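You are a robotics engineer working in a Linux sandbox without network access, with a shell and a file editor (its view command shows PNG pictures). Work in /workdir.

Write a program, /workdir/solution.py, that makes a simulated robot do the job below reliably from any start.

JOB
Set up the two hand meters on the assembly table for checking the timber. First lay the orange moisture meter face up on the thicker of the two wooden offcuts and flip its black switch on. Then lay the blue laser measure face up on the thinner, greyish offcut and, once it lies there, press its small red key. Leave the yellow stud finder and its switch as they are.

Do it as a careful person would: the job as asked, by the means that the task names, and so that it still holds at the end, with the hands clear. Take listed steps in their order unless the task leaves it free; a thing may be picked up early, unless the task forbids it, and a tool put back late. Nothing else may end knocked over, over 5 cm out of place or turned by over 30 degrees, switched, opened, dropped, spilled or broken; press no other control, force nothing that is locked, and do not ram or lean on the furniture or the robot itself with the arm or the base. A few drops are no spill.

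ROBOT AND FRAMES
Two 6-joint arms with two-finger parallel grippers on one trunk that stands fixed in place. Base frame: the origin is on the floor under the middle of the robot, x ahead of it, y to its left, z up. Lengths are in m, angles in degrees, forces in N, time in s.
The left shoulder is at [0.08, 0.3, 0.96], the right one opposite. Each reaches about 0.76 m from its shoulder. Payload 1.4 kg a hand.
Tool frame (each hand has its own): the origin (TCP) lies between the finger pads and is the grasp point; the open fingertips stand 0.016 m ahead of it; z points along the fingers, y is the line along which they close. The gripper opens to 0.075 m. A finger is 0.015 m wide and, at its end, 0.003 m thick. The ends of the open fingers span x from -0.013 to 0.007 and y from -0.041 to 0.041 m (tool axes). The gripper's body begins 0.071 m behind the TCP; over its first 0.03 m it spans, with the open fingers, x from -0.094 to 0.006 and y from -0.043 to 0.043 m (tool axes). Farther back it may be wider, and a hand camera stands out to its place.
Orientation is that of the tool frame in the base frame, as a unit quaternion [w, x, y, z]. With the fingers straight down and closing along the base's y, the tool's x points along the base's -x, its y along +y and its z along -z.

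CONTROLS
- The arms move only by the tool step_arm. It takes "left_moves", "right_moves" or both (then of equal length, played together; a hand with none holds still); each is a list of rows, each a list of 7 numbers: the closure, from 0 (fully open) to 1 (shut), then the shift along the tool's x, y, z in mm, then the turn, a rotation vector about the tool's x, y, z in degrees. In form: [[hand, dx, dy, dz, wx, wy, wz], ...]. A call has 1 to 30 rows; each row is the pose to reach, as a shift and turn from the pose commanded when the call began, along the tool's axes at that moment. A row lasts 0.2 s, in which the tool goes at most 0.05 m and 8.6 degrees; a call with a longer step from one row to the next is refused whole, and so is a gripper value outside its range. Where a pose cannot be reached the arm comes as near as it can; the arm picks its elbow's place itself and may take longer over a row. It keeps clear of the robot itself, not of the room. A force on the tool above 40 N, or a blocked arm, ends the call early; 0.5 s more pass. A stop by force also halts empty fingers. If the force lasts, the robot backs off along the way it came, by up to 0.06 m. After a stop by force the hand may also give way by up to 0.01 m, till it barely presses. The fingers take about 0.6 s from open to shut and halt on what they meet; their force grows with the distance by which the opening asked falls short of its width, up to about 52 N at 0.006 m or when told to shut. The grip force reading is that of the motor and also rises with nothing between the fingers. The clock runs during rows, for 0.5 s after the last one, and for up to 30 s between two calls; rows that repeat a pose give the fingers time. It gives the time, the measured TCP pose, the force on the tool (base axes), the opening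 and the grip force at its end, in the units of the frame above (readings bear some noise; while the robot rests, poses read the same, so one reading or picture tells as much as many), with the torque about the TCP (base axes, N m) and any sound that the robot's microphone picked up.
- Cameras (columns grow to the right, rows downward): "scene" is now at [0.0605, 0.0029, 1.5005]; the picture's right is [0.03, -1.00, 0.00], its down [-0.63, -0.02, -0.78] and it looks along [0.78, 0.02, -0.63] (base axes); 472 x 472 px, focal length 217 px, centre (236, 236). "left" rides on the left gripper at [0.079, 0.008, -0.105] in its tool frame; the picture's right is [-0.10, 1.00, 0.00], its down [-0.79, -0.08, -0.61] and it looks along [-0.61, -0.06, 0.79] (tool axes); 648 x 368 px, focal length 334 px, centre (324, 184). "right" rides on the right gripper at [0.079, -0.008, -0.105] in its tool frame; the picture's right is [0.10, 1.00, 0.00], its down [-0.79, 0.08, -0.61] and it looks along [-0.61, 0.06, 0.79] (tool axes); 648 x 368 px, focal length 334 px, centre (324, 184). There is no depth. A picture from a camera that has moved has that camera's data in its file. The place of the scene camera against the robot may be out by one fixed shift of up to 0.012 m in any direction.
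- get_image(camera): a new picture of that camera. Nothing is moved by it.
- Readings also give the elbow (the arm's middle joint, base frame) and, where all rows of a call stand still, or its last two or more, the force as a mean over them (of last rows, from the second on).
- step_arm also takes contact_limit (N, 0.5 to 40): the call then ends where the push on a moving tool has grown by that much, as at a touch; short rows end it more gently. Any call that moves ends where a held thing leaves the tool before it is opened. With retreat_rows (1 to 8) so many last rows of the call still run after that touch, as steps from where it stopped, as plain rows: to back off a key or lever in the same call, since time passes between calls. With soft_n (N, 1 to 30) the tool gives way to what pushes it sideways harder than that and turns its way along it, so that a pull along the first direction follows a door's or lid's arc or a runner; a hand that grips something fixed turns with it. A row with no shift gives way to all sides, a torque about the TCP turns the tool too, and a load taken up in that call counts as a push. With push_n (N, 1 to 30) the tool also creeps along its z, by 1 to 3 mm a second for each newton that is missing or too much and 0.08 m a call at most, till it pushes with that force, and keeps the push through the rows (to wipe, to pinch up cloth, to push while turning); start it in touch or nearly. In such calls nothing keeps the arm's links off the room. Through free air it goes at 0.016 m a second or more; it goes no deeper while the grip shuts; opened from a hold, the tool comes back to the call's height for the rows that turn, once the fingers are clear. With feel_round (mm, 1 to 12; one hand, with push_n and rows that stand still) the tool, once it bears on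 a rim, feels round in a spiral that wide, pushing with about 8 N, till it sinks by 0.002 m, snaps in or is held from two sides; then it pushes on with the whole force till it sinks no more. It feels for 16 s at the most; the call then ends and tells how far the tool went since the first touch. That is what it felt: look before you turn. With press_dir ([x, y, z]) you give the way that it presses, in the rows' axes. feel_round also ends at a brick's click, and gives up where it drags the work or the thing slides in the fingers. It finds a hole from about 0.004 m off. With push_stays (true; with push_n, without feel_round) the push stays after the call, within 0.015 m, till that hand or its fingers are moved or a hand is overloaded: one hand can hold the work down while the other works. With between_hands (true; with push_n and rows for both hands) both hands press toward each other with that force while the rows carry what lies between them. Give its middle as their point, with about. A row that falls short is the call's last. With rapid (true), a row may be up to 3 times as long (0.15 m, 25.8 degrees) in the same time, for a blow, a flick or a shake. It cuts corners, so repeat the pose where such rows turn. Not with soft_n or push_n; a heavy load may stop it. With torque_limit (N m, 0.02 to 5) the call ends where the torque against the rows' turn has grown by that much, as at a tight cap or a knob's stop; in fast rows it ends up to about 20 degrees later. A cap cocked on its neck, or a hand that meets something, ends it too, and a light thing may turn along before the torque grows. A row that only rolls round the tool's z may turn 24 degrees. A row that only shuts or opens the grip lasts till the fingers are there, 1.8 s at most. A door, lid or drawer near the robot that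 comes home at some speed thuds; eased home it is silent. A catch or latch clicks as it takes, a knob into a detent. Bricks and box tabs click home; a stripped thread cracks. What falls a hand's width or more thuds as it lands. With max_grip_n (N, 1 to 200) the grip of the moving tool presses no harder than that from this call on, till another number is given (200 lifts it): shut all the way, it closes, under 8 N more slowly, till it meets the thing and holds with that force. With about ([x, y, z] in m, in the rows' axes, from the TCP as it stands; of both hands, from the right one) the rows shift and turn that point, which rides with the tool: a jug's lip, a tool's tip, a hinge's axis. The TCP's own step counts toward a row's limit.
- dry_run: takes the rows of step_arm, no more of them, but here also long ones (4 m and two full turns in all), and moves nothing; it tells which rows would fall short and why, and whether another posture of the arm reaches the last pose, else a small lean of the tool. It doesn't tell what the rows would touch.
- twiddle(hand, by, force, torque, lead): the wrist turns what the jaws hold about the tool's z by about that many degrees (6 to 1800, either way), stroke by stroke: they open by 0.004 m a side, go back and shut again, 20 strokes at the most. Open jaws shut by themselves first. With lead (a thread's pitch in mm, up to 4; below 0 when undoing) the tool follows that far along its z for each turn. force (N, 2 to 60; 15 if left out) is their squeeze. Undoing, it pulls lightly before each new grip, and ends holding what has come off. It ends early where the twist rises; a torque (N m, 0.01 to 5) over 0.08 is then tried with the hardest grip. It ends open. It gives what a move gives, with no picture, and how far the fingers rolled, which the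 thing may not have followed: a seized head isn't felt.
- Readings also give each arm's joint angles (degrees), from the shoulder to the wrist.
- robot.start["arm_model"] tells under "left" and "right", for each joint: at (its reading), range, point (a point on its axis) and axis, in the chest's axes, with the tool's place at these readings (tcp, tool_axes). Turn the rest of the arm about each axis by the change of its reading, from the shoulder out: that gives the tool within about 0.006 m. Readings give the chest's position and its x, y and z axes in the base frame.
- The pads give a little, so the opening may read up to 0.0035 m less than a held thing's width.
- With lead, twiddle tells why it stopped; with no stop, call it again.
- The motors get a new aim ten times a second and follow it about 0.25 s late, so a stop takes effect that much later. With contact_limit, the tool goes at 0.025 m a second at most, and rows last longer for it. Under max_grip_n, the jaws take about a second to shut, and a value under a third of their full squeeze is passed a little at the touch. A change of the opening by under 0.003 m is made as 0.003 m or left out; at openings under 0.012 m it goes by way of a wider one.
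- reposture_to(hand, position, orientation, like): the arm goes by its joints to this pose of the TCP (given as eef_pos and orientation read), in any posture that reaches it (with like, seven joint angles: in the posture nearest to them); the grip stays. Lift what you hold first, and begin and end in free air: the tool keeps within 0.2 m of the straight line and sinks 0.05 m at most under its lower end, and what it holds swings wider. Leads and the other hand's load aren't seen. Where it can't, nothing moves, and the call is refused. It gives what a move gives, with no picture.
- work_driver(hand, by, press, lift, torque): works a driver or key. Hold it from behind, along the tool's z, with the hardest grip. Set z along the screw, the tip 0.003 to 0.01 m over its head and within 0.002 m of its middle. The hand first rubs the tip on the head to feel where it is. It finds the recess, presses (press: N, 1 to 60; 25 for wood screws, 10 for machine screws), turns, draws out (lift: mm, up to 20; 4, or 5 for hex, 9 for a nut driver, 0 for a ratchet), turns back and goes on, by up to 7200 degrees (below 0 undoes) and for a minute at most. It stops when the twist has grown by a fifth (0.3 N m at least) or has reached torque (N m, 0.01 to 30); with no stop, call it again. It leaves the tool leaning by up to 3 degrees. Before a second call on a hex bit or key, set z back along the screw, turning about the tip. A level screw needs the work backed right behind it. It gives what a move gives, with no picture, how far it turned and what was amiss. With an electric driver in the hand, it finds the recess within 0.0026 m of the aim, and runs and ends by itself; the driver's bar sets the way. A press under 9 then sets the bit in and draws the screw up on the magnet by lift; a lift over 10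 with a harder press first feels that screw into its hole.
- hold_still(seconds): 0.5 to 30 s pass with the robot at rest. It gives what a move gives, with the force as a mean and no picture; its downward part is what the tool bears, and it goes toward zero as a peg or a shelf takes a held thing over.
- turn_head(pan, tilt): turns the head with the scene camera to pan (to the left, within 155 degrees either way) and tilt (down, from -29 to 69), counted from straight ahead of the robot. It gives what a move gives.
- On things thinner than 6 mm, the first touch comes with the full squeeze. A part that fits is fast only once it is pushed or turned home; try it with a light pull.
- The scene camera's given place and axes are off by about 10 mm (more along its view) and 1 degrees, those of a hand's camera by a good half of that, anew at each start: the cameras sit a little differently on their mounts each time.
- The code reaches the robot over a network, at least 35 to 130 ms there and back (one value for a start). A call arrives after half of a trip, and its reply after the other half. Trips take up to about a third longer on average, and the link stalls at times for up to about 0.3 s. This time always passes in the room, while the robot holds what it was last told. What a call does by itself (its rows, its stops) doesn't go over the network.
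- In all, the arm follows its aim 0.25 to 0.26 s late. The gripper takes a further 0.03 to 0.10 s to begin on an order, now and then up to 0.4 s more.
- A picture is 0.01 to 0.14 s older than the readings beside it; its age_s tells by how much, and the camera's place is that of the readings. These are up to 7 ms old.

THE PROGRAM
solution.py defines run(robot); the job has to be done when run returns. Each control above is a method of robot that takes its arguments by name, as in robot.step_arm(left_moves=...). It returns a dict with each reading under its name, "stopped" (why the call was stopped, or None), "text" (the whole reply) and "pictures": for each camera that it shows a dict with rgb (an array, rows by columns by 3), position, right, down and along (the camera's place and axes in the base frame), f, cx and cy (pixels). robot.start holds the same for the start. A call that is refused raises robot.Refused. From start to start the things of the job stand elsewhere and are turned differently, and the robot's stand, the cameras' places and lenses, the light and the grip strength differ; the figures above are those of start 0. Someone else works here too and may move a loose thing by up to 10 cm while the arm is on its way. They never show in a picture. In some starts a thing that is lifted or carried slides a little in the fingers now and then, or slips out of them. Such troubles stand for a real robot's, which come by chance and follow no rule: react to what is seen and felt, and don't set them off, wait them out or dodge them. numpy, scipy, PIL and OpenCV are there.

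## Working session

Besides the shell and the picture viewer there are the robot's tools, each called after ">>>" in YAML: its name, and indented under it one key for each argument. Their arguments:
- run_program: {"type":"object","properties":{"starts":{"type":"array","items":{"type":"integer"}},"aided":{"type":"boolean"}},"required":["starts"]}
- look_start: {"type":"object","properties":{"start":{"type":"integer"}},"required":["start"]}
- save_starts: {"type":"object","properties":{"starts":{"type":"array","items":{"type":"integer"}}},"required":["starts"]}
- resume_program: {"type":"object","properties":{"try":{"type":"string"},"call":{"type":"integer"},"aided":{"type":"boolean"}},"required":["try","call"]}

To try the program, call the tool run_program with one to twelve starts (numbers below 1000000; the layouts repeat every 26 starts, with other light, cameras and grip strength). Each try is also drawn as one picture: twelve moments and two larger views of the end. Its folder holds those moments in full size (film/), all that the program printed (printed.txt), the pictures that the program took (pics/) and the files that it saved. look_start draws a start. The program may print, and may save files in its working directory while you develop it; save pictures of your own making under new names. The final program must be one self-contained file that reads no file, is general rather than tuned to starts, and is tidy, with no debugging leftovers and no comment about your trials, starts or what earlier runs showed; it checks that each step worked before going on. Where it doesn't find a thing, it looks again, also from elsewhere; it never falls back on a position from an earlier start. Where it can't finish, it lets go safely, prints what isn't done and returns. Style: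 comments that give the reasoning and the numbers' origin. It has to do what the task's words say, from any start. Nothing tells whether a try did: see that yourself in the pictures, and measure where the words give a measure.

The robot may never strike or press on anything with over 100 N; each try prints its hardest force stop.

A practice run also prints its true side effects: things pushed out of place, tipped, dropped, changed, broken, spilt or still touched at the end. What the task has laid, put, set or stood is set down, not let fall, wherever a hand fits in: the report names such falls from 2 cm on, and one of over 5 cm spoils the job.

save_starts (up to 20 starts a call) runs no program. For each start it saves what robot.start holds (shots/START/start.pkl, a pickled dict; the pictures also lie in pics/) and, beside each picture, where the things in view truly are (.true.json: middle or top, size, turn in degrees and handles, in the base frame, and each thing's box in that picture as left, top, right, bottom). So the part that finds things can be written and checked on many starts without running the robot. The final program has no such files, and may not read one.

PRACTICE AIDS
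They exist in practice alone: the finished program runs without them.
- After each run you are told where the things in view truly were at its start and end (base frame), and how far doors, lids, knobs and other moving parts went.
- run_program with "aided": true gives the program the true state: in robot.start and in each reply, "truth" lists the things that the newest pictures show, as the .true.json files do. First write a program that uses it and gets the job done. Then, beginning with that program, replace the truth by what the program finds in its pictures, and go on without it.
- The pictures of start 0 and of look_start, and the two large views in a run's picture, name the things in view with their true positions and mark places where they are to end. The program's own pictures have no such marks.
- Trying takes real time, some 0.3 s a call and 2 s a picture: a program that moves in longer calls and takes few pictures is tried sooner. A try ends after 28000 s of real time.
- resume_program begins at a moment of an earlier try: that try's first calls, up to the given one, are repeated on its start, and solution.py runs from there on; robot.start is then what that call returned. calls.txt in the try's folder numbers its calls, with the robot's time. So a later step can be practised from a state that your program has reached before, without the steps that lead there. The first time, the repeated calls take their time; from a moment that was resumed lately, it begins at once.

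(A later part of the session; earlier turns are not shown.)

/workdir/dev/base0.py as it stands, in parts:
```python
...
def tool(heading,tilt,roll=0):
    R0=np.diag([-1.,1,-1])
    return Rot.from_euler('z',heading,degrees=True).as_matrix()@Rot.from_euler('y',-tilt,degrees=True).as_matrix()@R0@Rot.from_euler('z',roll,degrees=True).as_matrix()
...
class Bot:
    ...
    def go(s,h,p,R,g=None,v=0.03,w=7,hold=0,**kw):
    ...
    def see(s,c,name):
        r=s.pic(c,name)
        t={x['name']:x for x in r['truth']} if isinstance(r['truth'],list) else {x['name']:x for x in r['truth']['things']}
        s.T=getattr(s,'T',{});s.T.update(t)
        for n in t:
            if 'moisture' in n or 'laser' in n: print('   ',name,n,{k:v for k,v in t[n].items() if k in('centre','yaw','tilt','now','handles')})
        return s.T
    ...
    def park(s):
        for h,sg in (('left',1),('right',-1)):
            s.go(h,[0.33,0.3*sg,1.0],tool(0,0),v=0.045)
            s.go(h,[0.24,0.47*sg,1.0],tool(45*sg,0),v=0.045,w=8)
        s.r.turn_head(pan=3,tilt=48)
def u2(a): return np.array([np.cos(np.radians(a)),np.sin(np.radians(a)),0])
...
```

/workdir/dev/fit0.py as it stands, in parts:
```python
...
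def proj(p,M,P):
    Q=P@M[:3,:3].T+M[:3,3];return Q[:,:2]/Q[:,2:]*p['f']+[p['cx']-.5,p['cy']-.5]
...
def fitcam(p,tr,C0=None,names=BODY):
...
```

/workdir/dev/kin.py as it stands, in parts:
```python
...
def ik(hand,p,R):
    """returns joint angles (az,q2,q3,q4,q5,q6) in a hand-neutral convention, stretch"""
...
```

View /workdir/z.png

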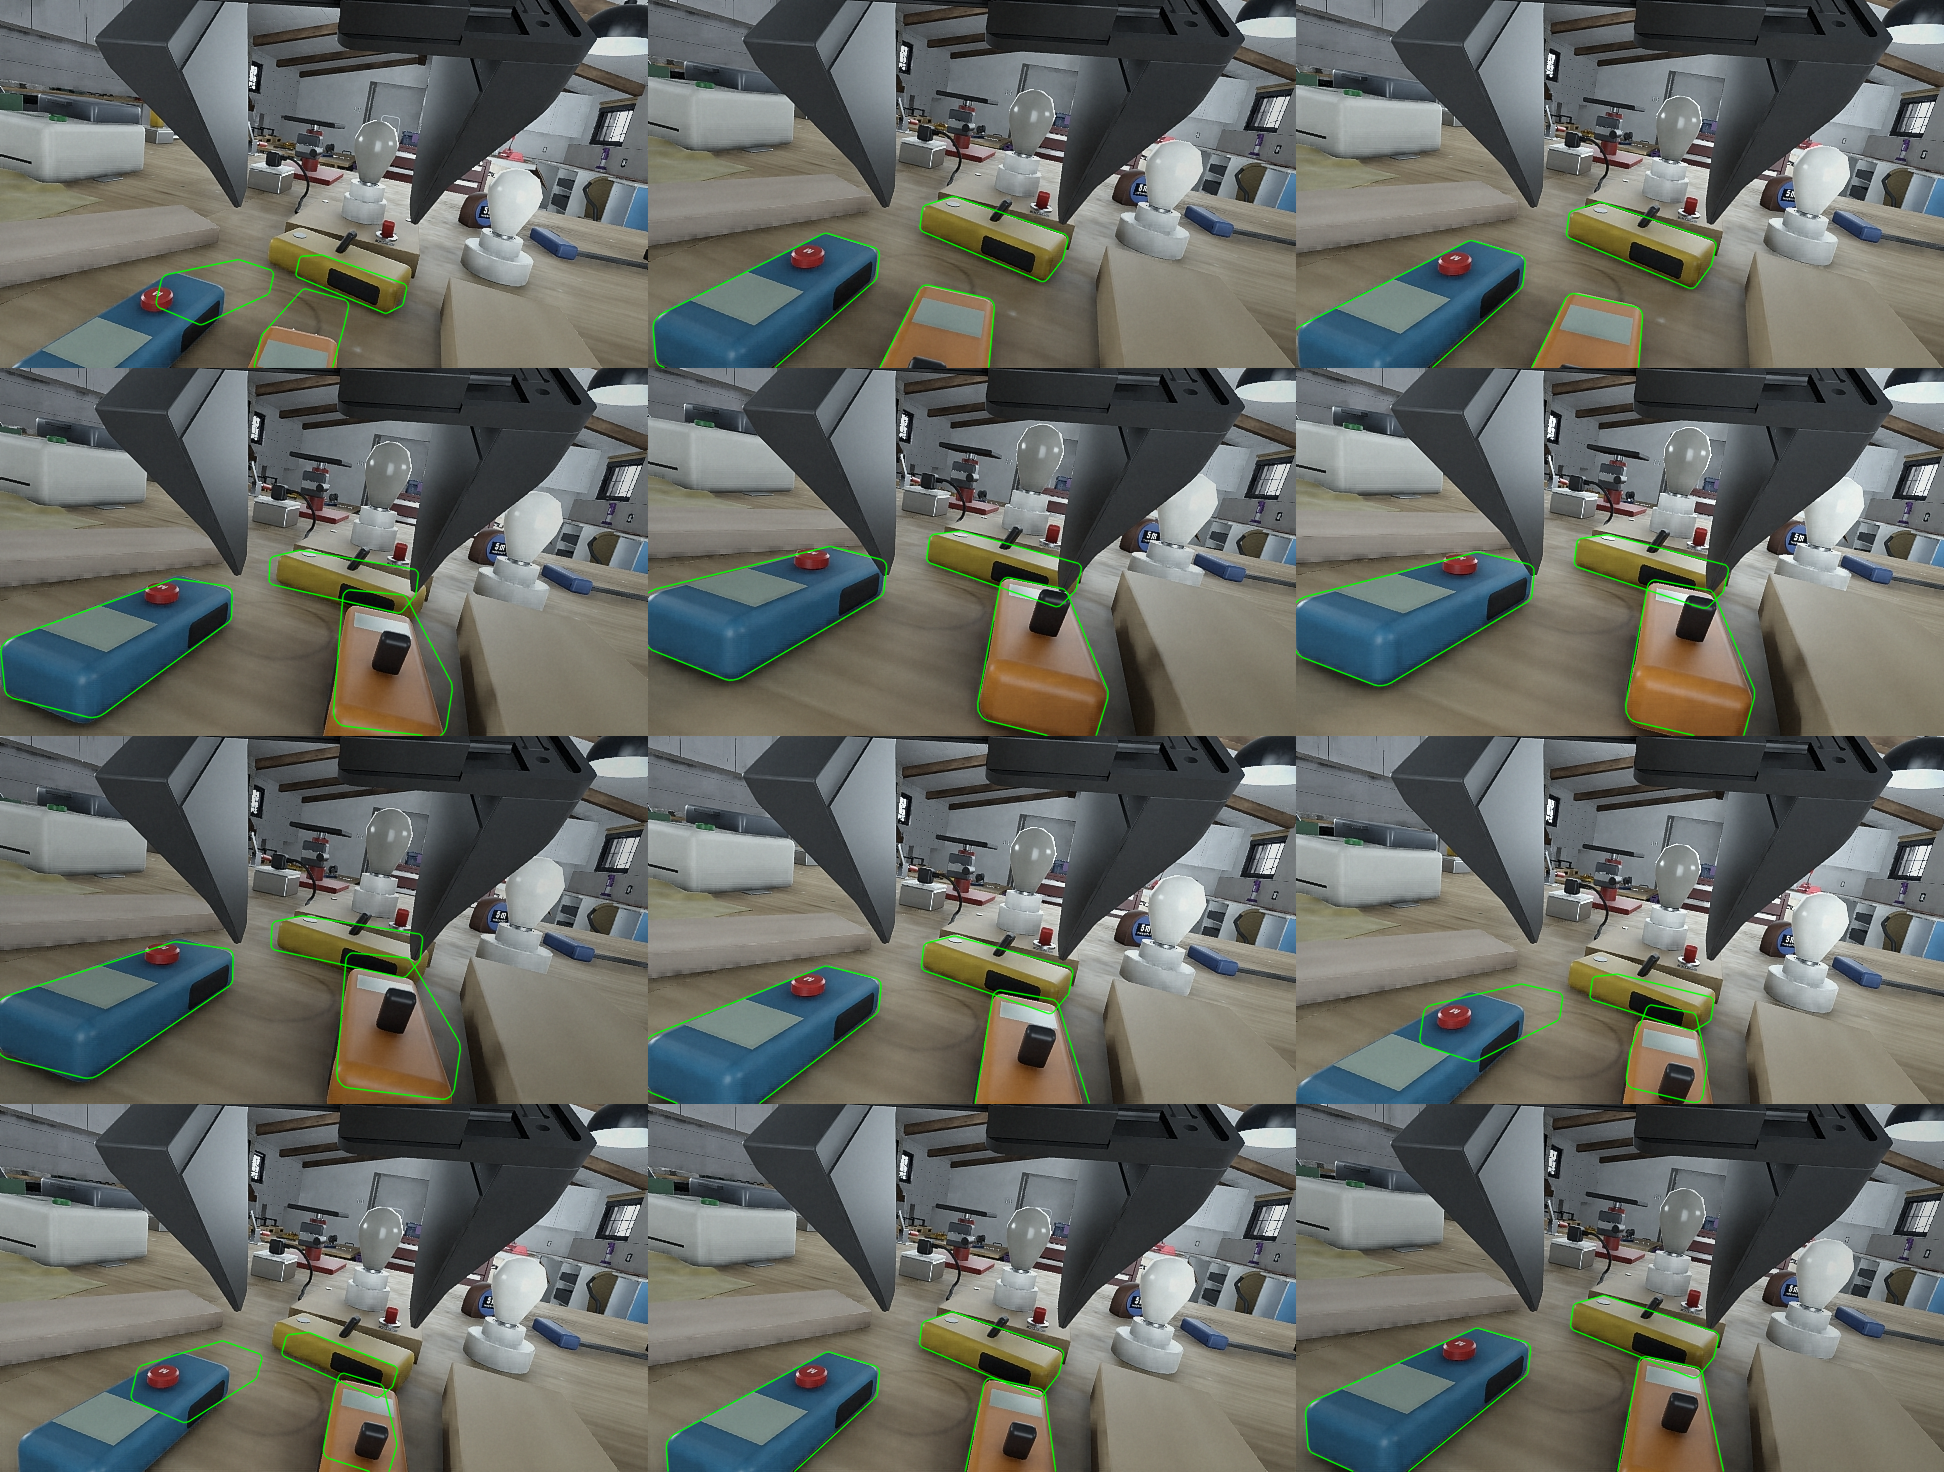

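```bash
cd /workdir/dev; cat > t2.py <<'E'
from fit0 import *
from PIL import Image, ImageDraw
def rect(p,M,o,u,v,ur,vr,s=6):
    a=np.arange(ur[0],ur[1],1/s)/1000;b=np.arange(vr[1],vr[0],-1/s)/1000
    P=np.array(o)+a[None,:,None]*np.array(u)+b[:,None,None]*np.array(v)
    uv=proj(p,M,P.reshape(-1,3)).reshape(len(b),len(a),2).astype(np.float32)
    im=Image.fromarray(cv2.remap(p['rgb'],uv[...,0],uv[...,1],cv2.INTER_CUBIC));d=ImageDraw.Draw(im)
    for x in range(-60,61,10):
        for y in range(-30,61,10):
            X,Y=(x-ur[0])*s,(vr[1]-y)*s;d.line([X-3,Y,X+3,Y],fill=(0,255,0));d.line([X,Y-3,X,Y+3],fill=(0,255,0))
        d.text(((x-ur[0])*s,0),str(x),fill=(255,255,255))
    return im
L=pickle.load(open('../runs/004_start0/log.pkl','rb'))
G=Image.new('RGB',(1700,1500));y=0
for n,c,r,l in L:
    if n not in 'gf':continue
    p=r['pictures'][c];C,O,e,k=fitcam(p,r['truth'])
    for i,nm in enumerate(['moisture meter','laser measure']):
        M=np.linalg.inv(C)@O[nm];print(n,nm,np.linalg.inv(M)[:3,3])
        G.paste(rect(p,M,(0,0,.028),(1,0,0),(0,1,0),(-70,70),(-32,32)),(850*i,y))
        if n=='g':
            sg=np.sign(np.linalg.inv(M)[1,3])
            G.paste(rect(p,M,(0,sg*(.024,.025)[i],0),(1,0,0),(0,0,1),(-70,70),(-5,32)),(850*i,y+390))
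            G.paste(rect(p,M,(0,sg*(.006,0)[i],0),(1,0,0),(0,0,1),(-70,70),(15,60)),(850*i,y+620))
    y+=400
G.save('../z.png')
E
python3 t2.py
```

```text
f moisture meter [0.3015 0.0269 0.1729]
f laser measure [ 0.2222 -0.0458  0.1729]
g moisture meter [0.0761 0.148  0.1248]
g laser measure [0.1408 0.1693 0.1248]
```

View /workdir/z.png

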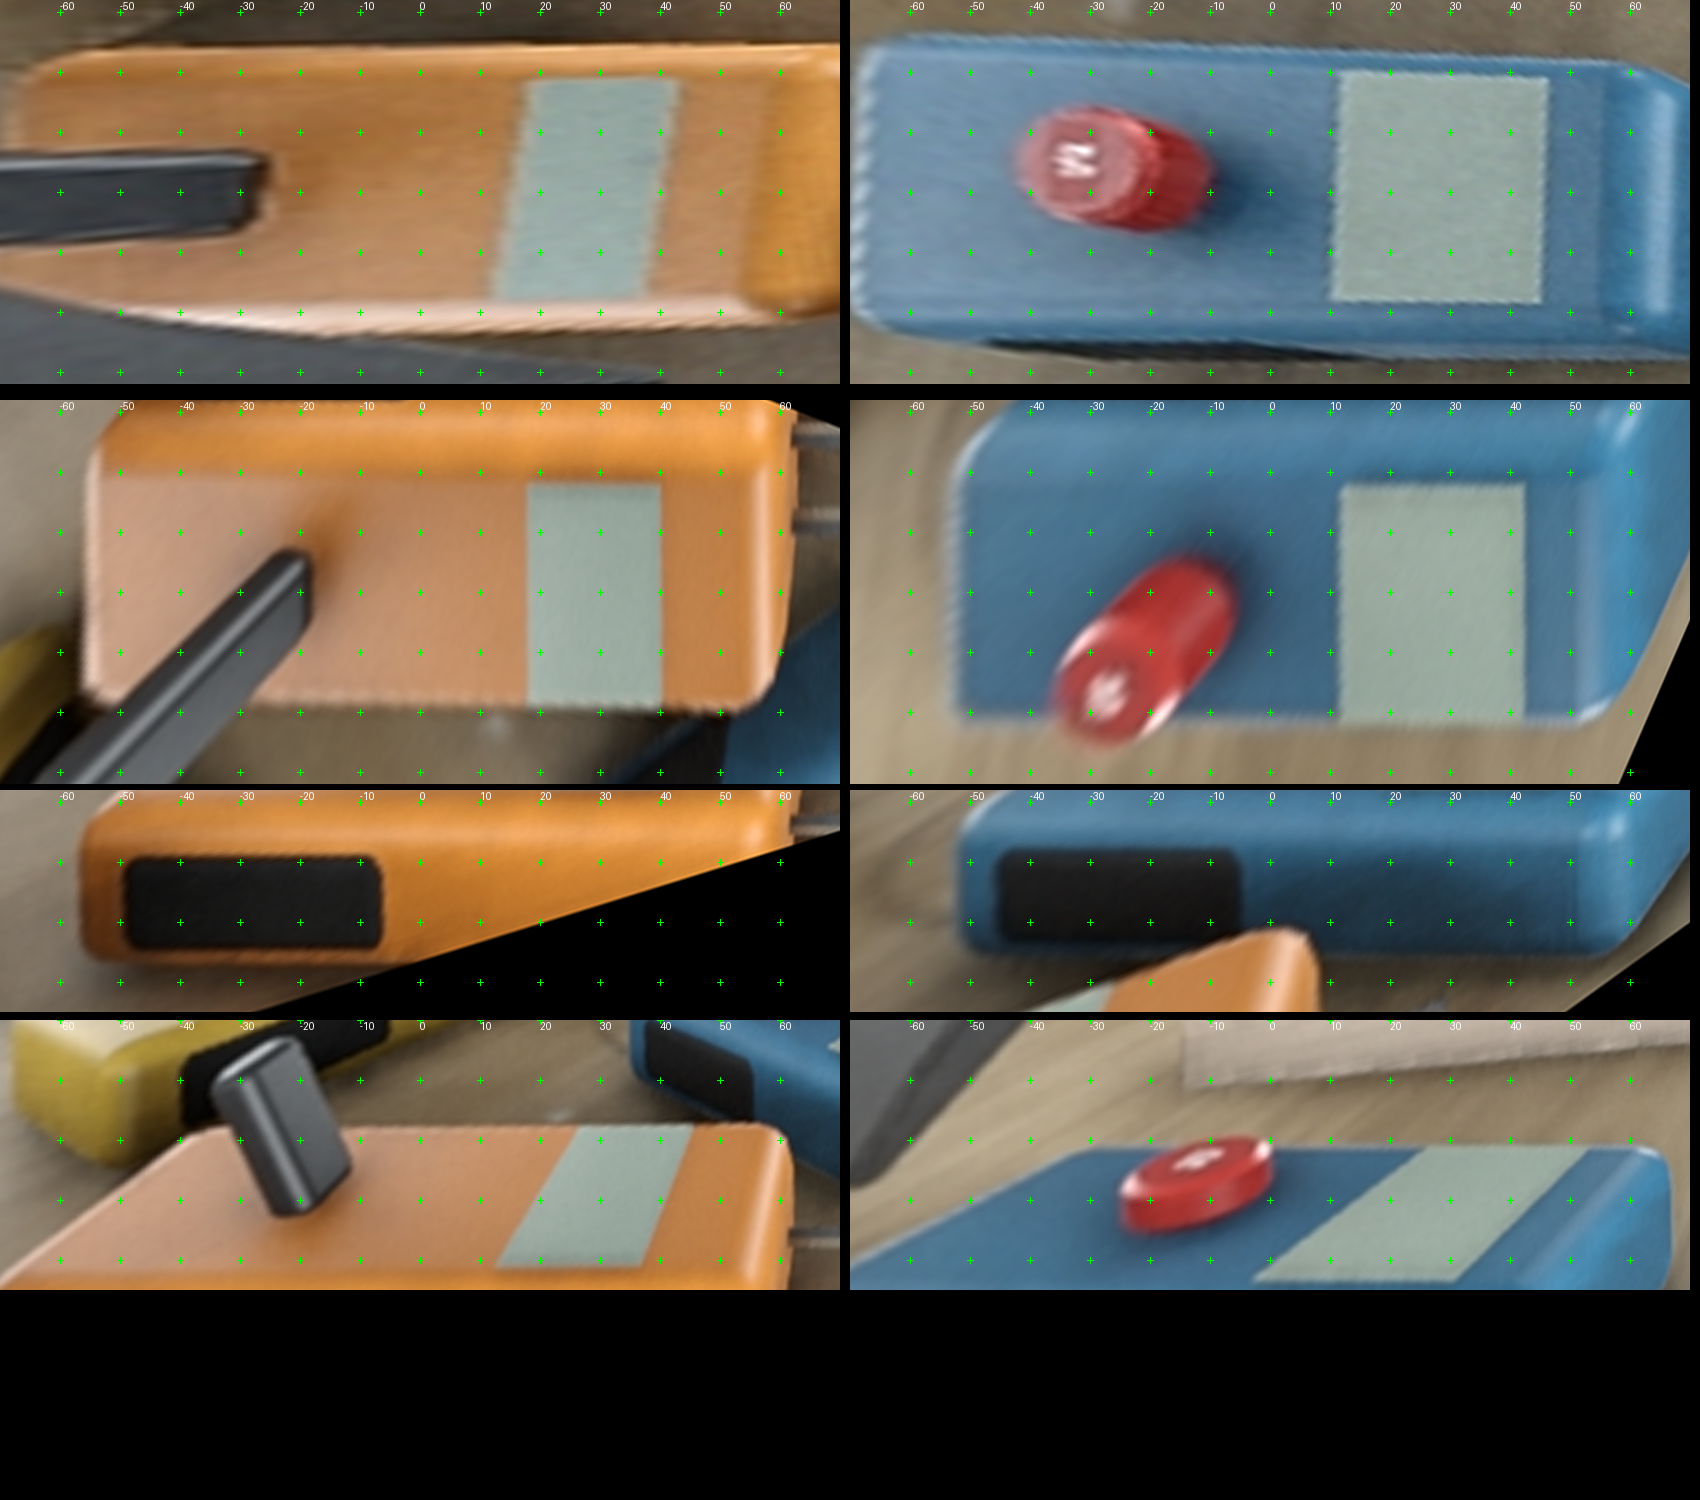

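```bash
cd /workdir; python3 - <<'E'
from PIL import Image
M=Image.new('RGB',(1800,1200))
fs=['runs/004_start0/pics/022_left.png','runs/004_start0/pics/010_right.png','runs/006_start9/pics/010_right.png','shots/5/pics/000_left.png','shots/7/pics/000_right.png']
import glob
fs[2]=sorted(glob.glob('runs/006_start9/pics/*right.png'))[2]
for k,f in enumerate(fs[:4]):
    im=Image.open(f).crop((190,90,490,190)).resize((1800//2*2,600),Image.BICUBIC).resize((900,300),Image.LANCZOS)
    M.paste(im,((k%2)*900,(k//2)*300))
im=Image.open('runs/004_start0/pics/018_right.png').crop((270,110,400,230)).resize((650,600),Image.BICUBIC);M.paste(im,(0,600))
im=Image.open('runs/004_start0/pics/017_left.png').rotate(180).crop((200,60,400,240)).resize((667,600),Image.BICUBIC);M.paste(im,(660,600))
M.save('z.png')
import pickle,numpy as np
from scipy.spatial.transform import Rotation as Rot
np.set_printoptions(precision=4,suppress=True)
for i in [0,1,2]:
    s=pickle.load(open(f'shots/{i}/start.pkl','rb'))
    for h in ['left','right']:
        q=s[h+'_orientation'];R=Rot.from_quat(q[1:]+q[:1]).as_matrix();p=s['pictures'][h]
        C=np.c_[p['right'],p['down'],p['along']];t=R.T@(p['position']-s[h+'_eef_pos']);Rc=R.T@C
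        print(h,t,Rc.T.ravel())
        for y in (-.039,.039):
            for x in (.007,0,-.013):
                Q=Rc.T@(np.array([x,y,.016])-t);print((Q[:2]/Q[2]*p['f']+[324,184]).round(1),end=' ')
        print()
E
```

```text
left [ 0.0793  0.0085 -0.1053] [-0.0985  0.9952  0.0031 -0.7877 -0.0761 -0.6113 -0.6081 -0.0626  0.7914]
[231.1 152.3] [235.4 165.7] [242.6 188.7] [415.5 136.9] [414.4 151.2] [412.5 175.7] 
right [ 0.0796 -0.0082 -0.1046] [ 0.0985  0.9952 -0.0003 -0.7866  0.0776 -0.6127 -0.6096  0.0606  0.7904]
[232.2 137.6] [233.4 151.9] [235.3 176.4] [417.2 153.3] [412.9 166.7] [405.6 189.7] 
left [ 0.0796  0.0074 -0.1051] [-0.0983  0.9951 -0.0022 -0.7858 -0.079  -0.6134 -0.6106 -0.0586  0.7898]
[232.1 152.2] [236.4 165.6] [243.6 188.6] [416.7 136.3] [415.5 150.6] [413.5 175.1] 
right [ 0.0789 -0.0083 -0.1044] [ 0.098   0.9951 -0.0006 -0.7868  0.0772 -0.6124 -0.6093  0.0604  0.7906]
[232.4 136.4] [233.6 150.8] [235.5 175.5] [418.1 152.1] [413.8 165.6] [406.4 188.8] 
left [ 0.0794  0.0083 -0.1049] [-0.0971  0.9954  0.0003 -0.7881 -0.0767 -0.6108 -0.608  -0.0596  0.7918]
[230.3 153.3] [234.5 166.7] [241.8 189.7] [415.  137.7] [413.9 152.1] [412.  176.5] 
right [ 0.0797 -0.0077 -0.1043] [ 0.0969  0.9953 -0.0011 -0.7882  0.0761 -0.6107 -0.6077  0.06    0.7919]
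[230.9 139.1] [232.1 153.4] [234.1 177.9] [416.2 154.5] [412.  167.9] [404.7 190.9] 
```

View /workdir/z.png

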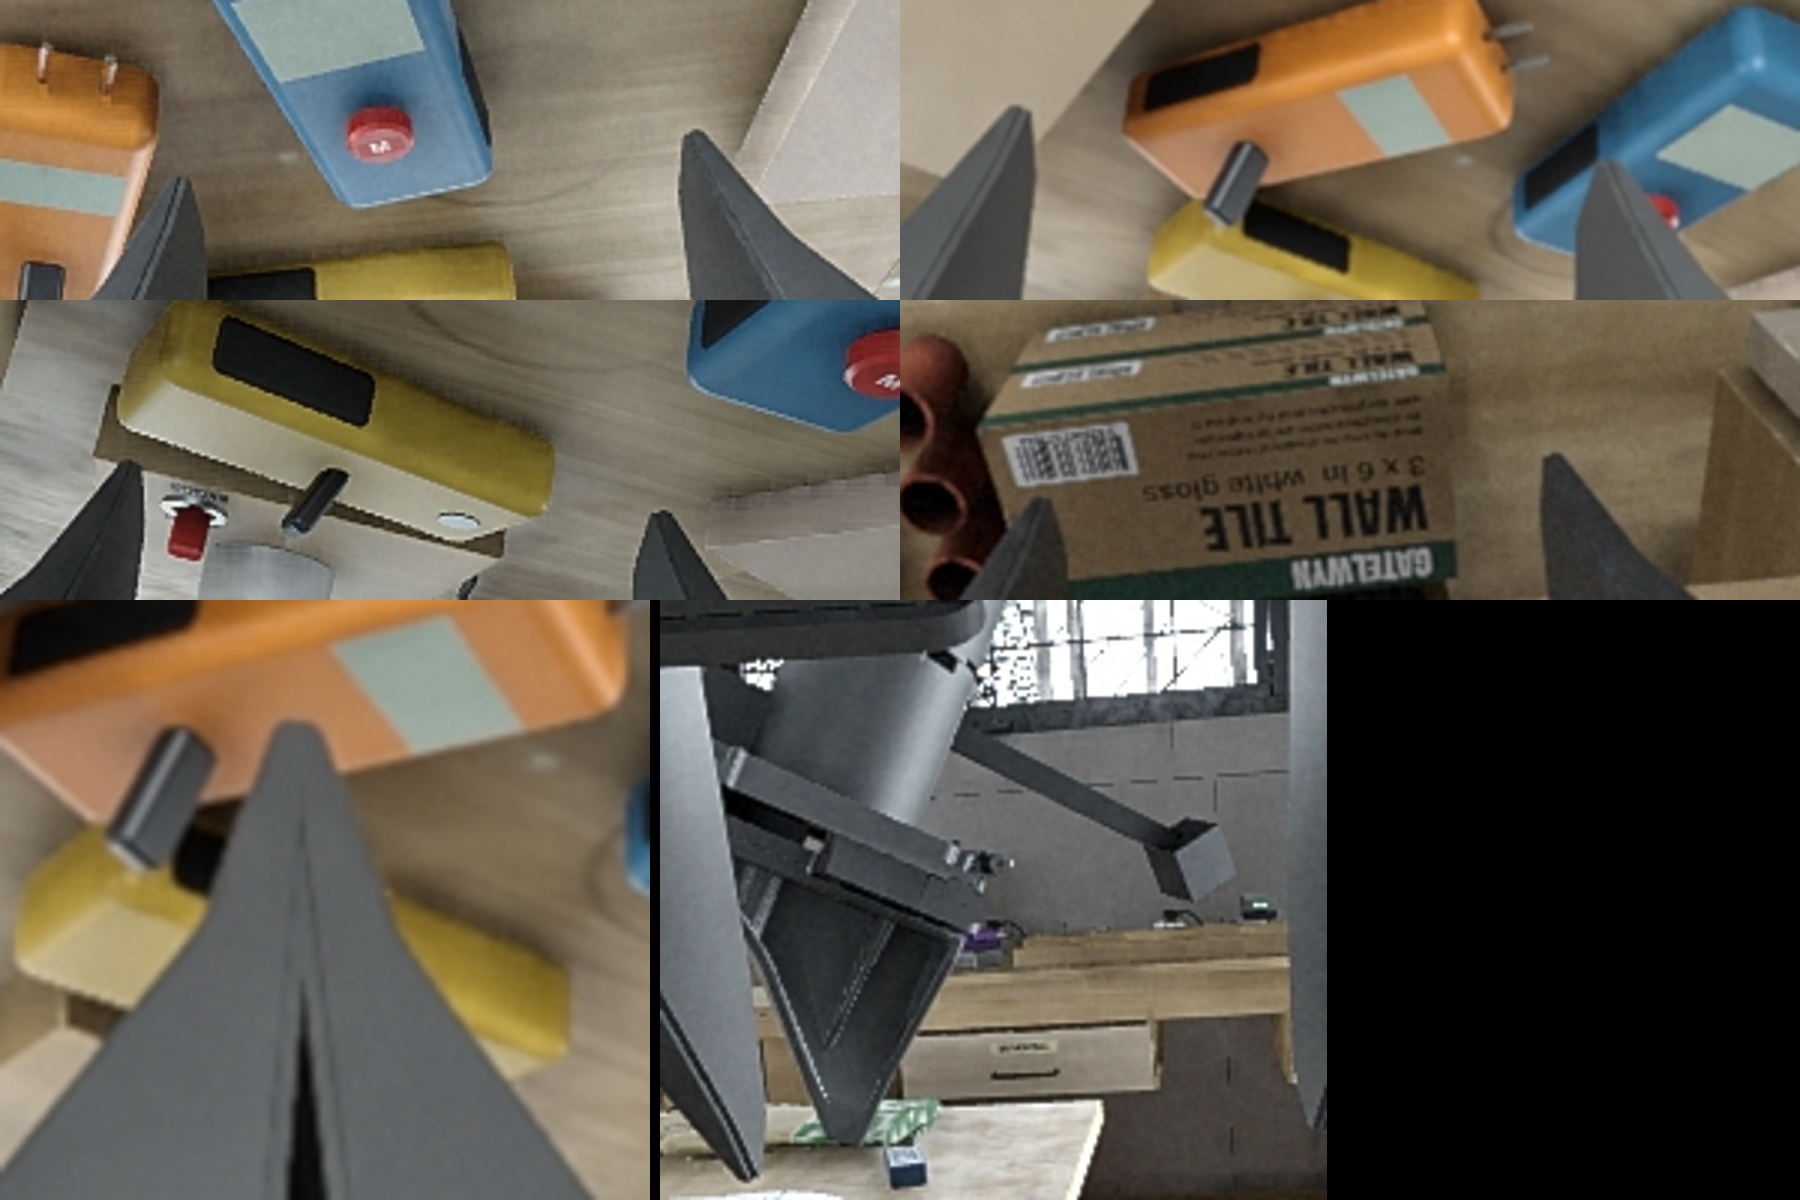

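```bash
cd /workdir/dev; cat > t3.py <<'E'
from fit0 import *
from PIL import Image
# hand-traced outline in the left camera (runs/004 pic 022), pixel-centre coordinates
A=np.array([(100,300),(125,265),(150,225),(170,184),(176,177),(186,177),(190,182),(197,210),(204,240),(205,300)])/3+[190,90]-.5
B=np.array([(870,298),(800,245),(765,208),(730,163),(705,135),(697,130),(688,132),(684,142),(680,195),(690,300)])/3+[190,90]-.5
def dense(P,n=40):
    L=np.r_[0,np.cumsum(np.linalg.norm(np.diff(P,axis=0),axis=1))];s=(np.arange(n)+.5)/n*L[-1]
    X=np.c_[np.interp(s,L,P[:,0]),np.interp(s,L,P[:,1])];d=np.diff(P,axis=0)[np.searchsorted(L,s)-1];d/=np.linalg.norm(d,axis=1)[:,None]
    return X,np.c_[d[:,1],-d[:,0]]
def match(rgb,P,R=45):
    f=cv2.GaussianBlur(np.log(rgb.astype(np.float32)+15),(0,0),.8);gx=cv2.Sobel(f,-1,1,0)/8;gy=cv2.Sobel(f,-1,0,1)/8
    S=0
    for x,n in zip(*dense(P)):
        a=cv2.getRectSubPix(gx,(2*R+1,)*2,tuple(x));b=cv2.getRectSubPix(gy,(2*R+1,)*2,tuple(x))
        g=np.linalg.norm(a*n[0]+b*n[1],axis=2);t=np.linalg.norm(a*n[1]-b*n[0],axis=2)
        S=S+np.tanh(np.clip(g-t,0,None)/.15)
    S=cv2.GaussianBlur(S,(0,0),.7);j,i=np.unravel_index(S.argmax(),S.shape)
    return np.array([i-R,j-R]),S.max()/40
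res={'left':[],'right':[]};crops=[]
for i in range(40):
    s=pickle.load(open(f'../shots/{i}/start.pkl','rb'))
    for h in res:
        p=s['pictures'][h];rgb=p['rgb'] if h=='left' else np.ascontiguousarray(p['rgb'][:,::-1])
        (a,sa),(b,sb)=match(rgb,A),match(rgb,B);res[h].append(np.r_[a,b,sa,sb])
        crops.append(np.hstack([cv2.getRectSubPix(rgb,(100,100),(250.+a[0]-10,149.+a[1]+35)),cv2.getRectSubPix(rgb,(100,100),(422.+b[0]+10,133.+b[1]+35))]))
for h in res:
    r=np.array(res[h]);print(h,r.mean(0),r.std(0),r.min(0),r.max(0),'sep',(r[:,2]-r[:,0]).mean(),(r[:,2]-r[:,0]).std(),(r[:,3]-r[:,1]).std())
m=np.mean(crops,0).astype(np.uint8);m=cv2.resize((m*1.8).clip(0,255).astype(np.uint8),None,fx=8,fy=8,interpolation=cv2.INTER_CUBIC)
G=np.vstack([np.hstack(crops[k*8:k*8+8]) for k in range(10)])
Image.fromarray(np.vstack([m,G])).save('../z.png')
E
python3 t3.py
```

```text
left [-11.475   -3.125   -5.45     6.4      0.6344   0.7218] [17.0294 19.5284  8.5993  9.5729  0.0752  0.1002] [-45.     -37.     -22.     -17.       0.5012   0.5213] [31.     29.     18.     34.      0.7884  0.9122] sep 6.025 13.404267044489973 18.914263797462485
right [-21.075    0.7     -3.8      4.6      0.6162   0.8171] [7.4074 8.565  7.6851 8.4285 0.0701 0.0579] [-38.     -13.     -21.     -11.       0.4359   0.6857] [-7.     23.     10.     29.      0.7488  0.9543] sep 17.275 6.949775176219732 4.673328578219169
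```

View /workdir/z.png

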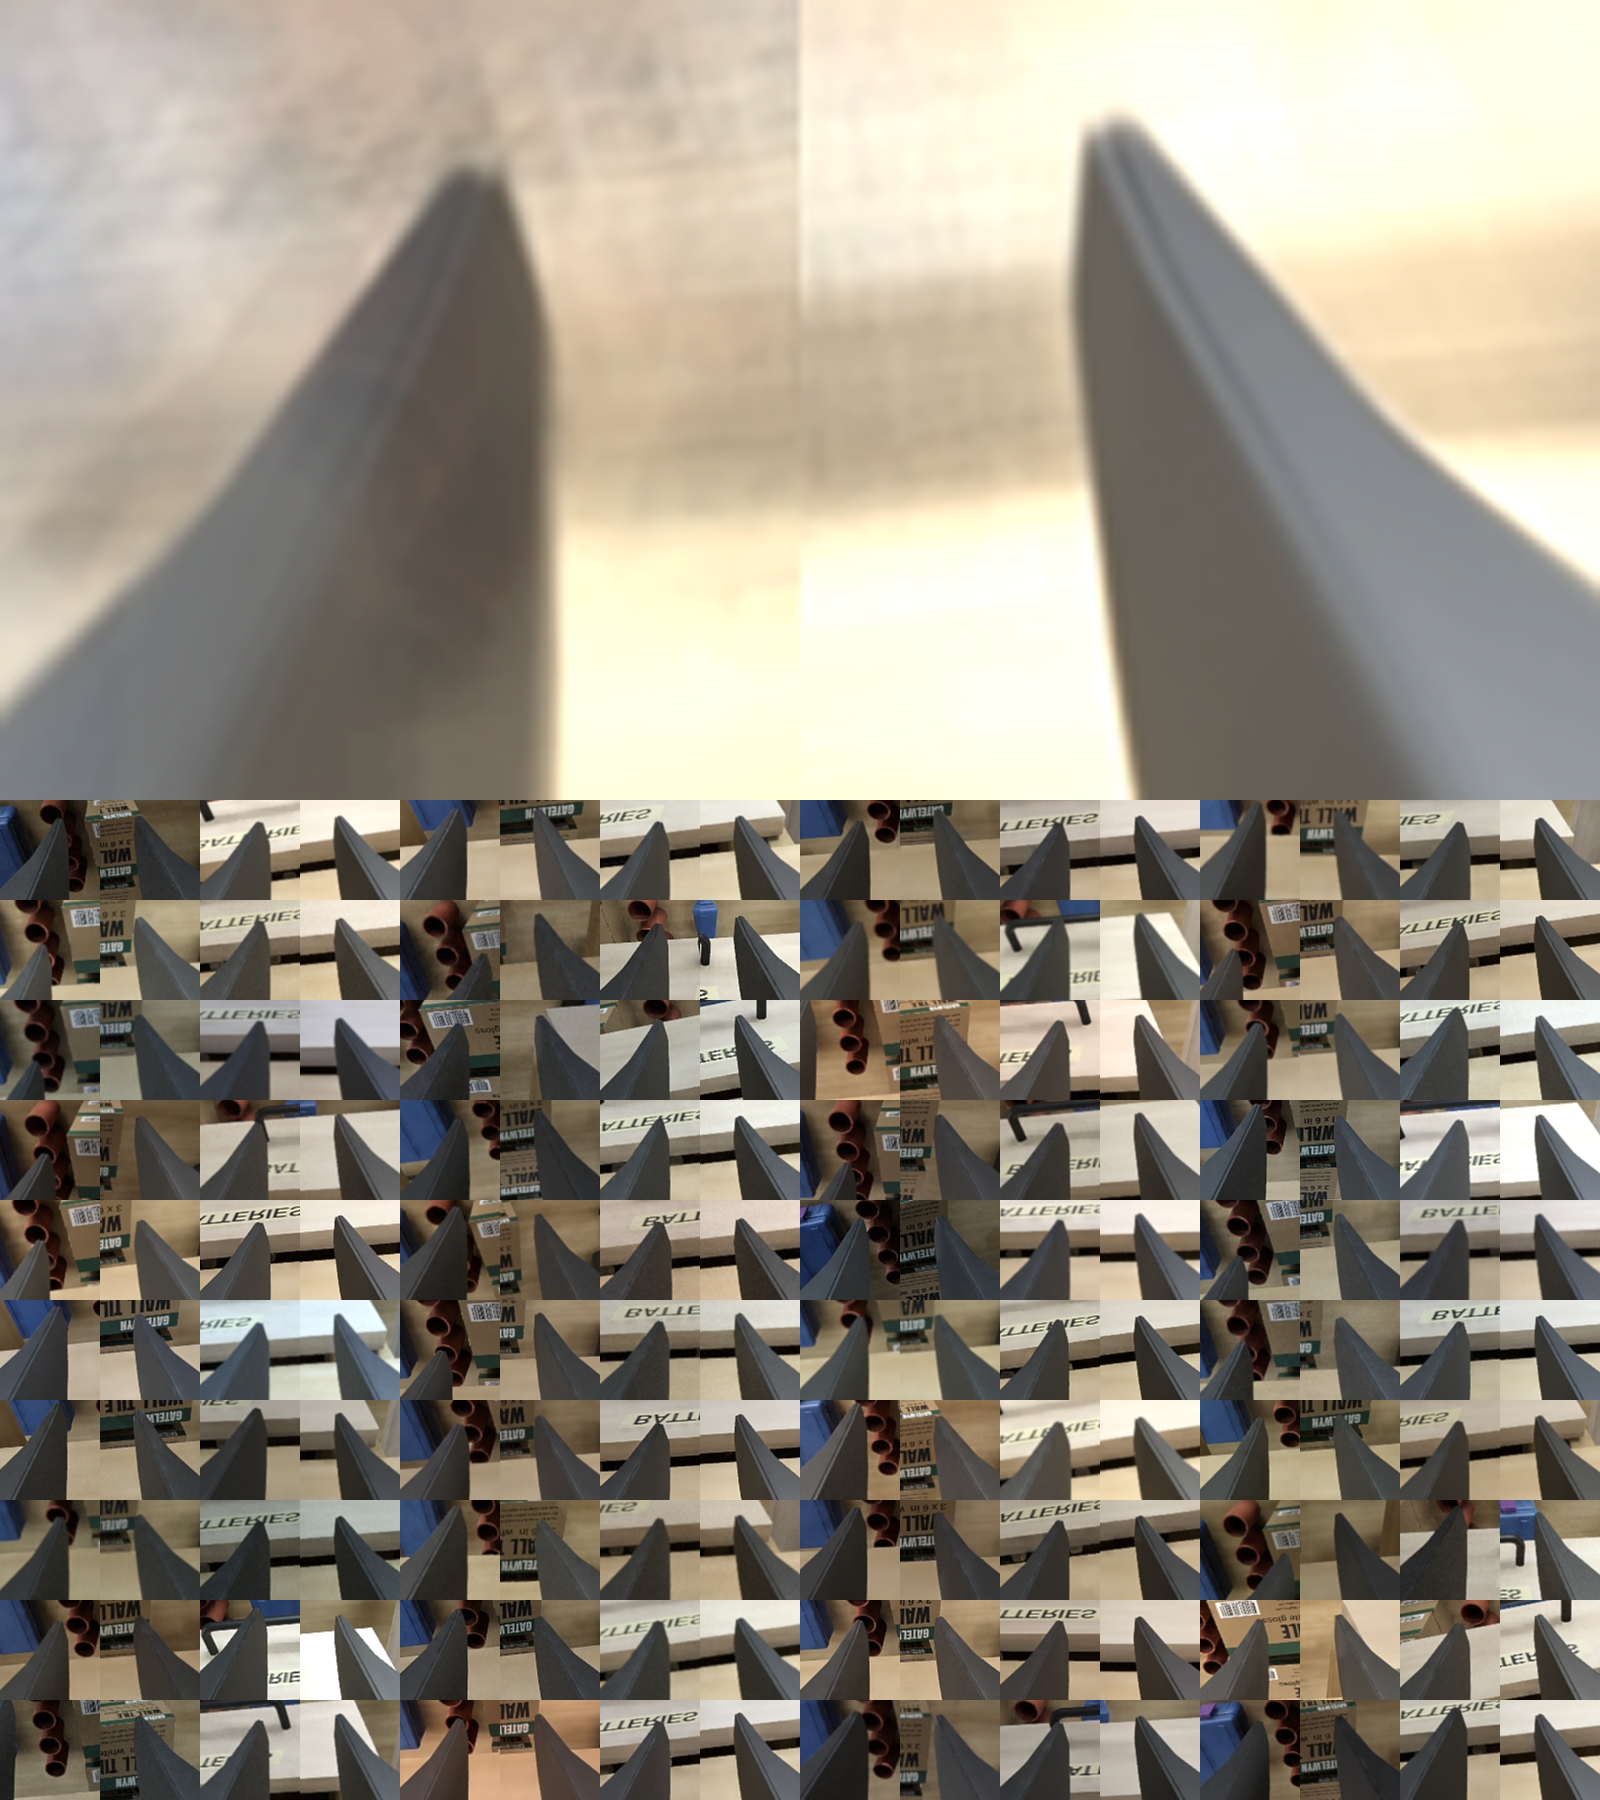

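```bash
cd /workdir/dev; cat > t4.py <<'E'
from fit0 import *
Rc=np.array([[-0.098,0.9952,0.0],[-0.7872,-0.0772,-0.612],[-0.609,-0.0603,0.7908]]).T;t=np.array([.0793,.008,-.1048])
def ray(px,py,c,x0):
    u=(px-x0+.5)/8-.5-49.5+c[0];v=(py+.5)/8-.5-49.5+c[1]
    return Rc@np.array([(u-323.5)/333.8,(v-183.5)/333.8,1])
for c,x0,sg,inner,outer in [((427.4,173.5),800,1,[(1088,126),(1074,290),(1100,550),(1133,800)],[(1128,117),(1250,262),(1380,415),(1480,500),(1600,595)]),
   ((219.5,184.7),0,-1,[(503,172),(550,330),(558,560),(560,800)],[(458,168),(330,335),(200,520),(100,620),(0,705)])]:
    for p in inner: d=ray(*p,c,x0);print('in ',(t+d*(sg*.0375-t[1])/d[1])*1000)
    for p in outer: d=ray(*p,c,x0);print('out',(t+d*(.007-t[0])/d[0])*1000)
E
python3 t4.py
cd /workdir; cat dev/base0.py dev/kin.py > solution.py; cat >> solution.py <<'E'
def reach(h,p,hd,t0):
    for tilt in range(t0,70,2):
        q,D=ik(h,p,tool(hd,tilt))
        if D<0.505 and abs(q[5])<110: return tilt
def run(robot):
    b=Bot(robot);b.park()
    T=b.see('scene','clear')
    rng=np.random.default_rng(int(T['moisture meter']['centre'][0]*1e3))
    for h,sg,names in (('right',-1,['stud offcut','moisture meter']),('left',1,['floor plank offcut','laser measure'])):
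        b.go(h,[0.36,0.3*sg,1.06],tool(0,15),v=0.045,w=8)
        for n in names:
            for back,up in ([(0.16,0.13),(0.07,0.07)] if 'offcut' in n else [(0.15,0.13),(0.08,0.09),(0.03,0.06)]):
                c=np.array(T[n]['centre']);c[2]=T[n]['foot_top_z'][1]
                rad=np.degrees(np.arctan2(c[1]-0.3*sg,c[0]-0.06))
                ax=T[n]['yaw']+(0 if 'offcut' in n else 90)
                hd=rad+np.clip((ax-rad+90)%180-90,-35,35)*(0.3 if back>0.1 else 1)
                p=c-back*u2(hd)+up*Z;tilt=reach(h,p,hd,14 if back>0.1 else 26)
                if tilt is None or tilt>52: continue
                b.go(h,p,tool(hd,tilt),v=0.045,w=8);T=b.see(h,n)
        b.go(h,[0.36,0.3*sg,1.06],tool(0,15),v=0.045,w=8)
        b.go(h,[0.24,0.47*sg,1.0],tool(45*sg,0),v=0.045,w=8)
    b.see('scene','clear2')
E
```

```text
in  [ 7.4616 37.5    13.1014]
in  [-2.7529 37.5    13.4154]
in  [-12.7878  37.5      3.8375]
in  [-20.8781  37.5     -6.5658]
out [ 7.     39.8249 14.4057]
out [ 7.     42.3912  0.4918]
out [  7.      44.7318 -11.9244]
out [  7.      46.9604 -18.14  ]
out [  7.      49.5352 -24.5078]
in  [  6.8863 -37.5     12.7237]
in  [ -3.1452 -37.5     12.3211]
in  [-11.9869 -37.5      3.378 ]
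in  [-20.2283 -37.5     -6.4622]
out [  7.     -40.0154  13.3126]
out [  7.     -42.9807  -1.0281]
out [  7.     -45.1996 -14.5303]
out [  7.     -47.6086 -20.8056]
out [  7.     -50.1712 -25.6858]
```

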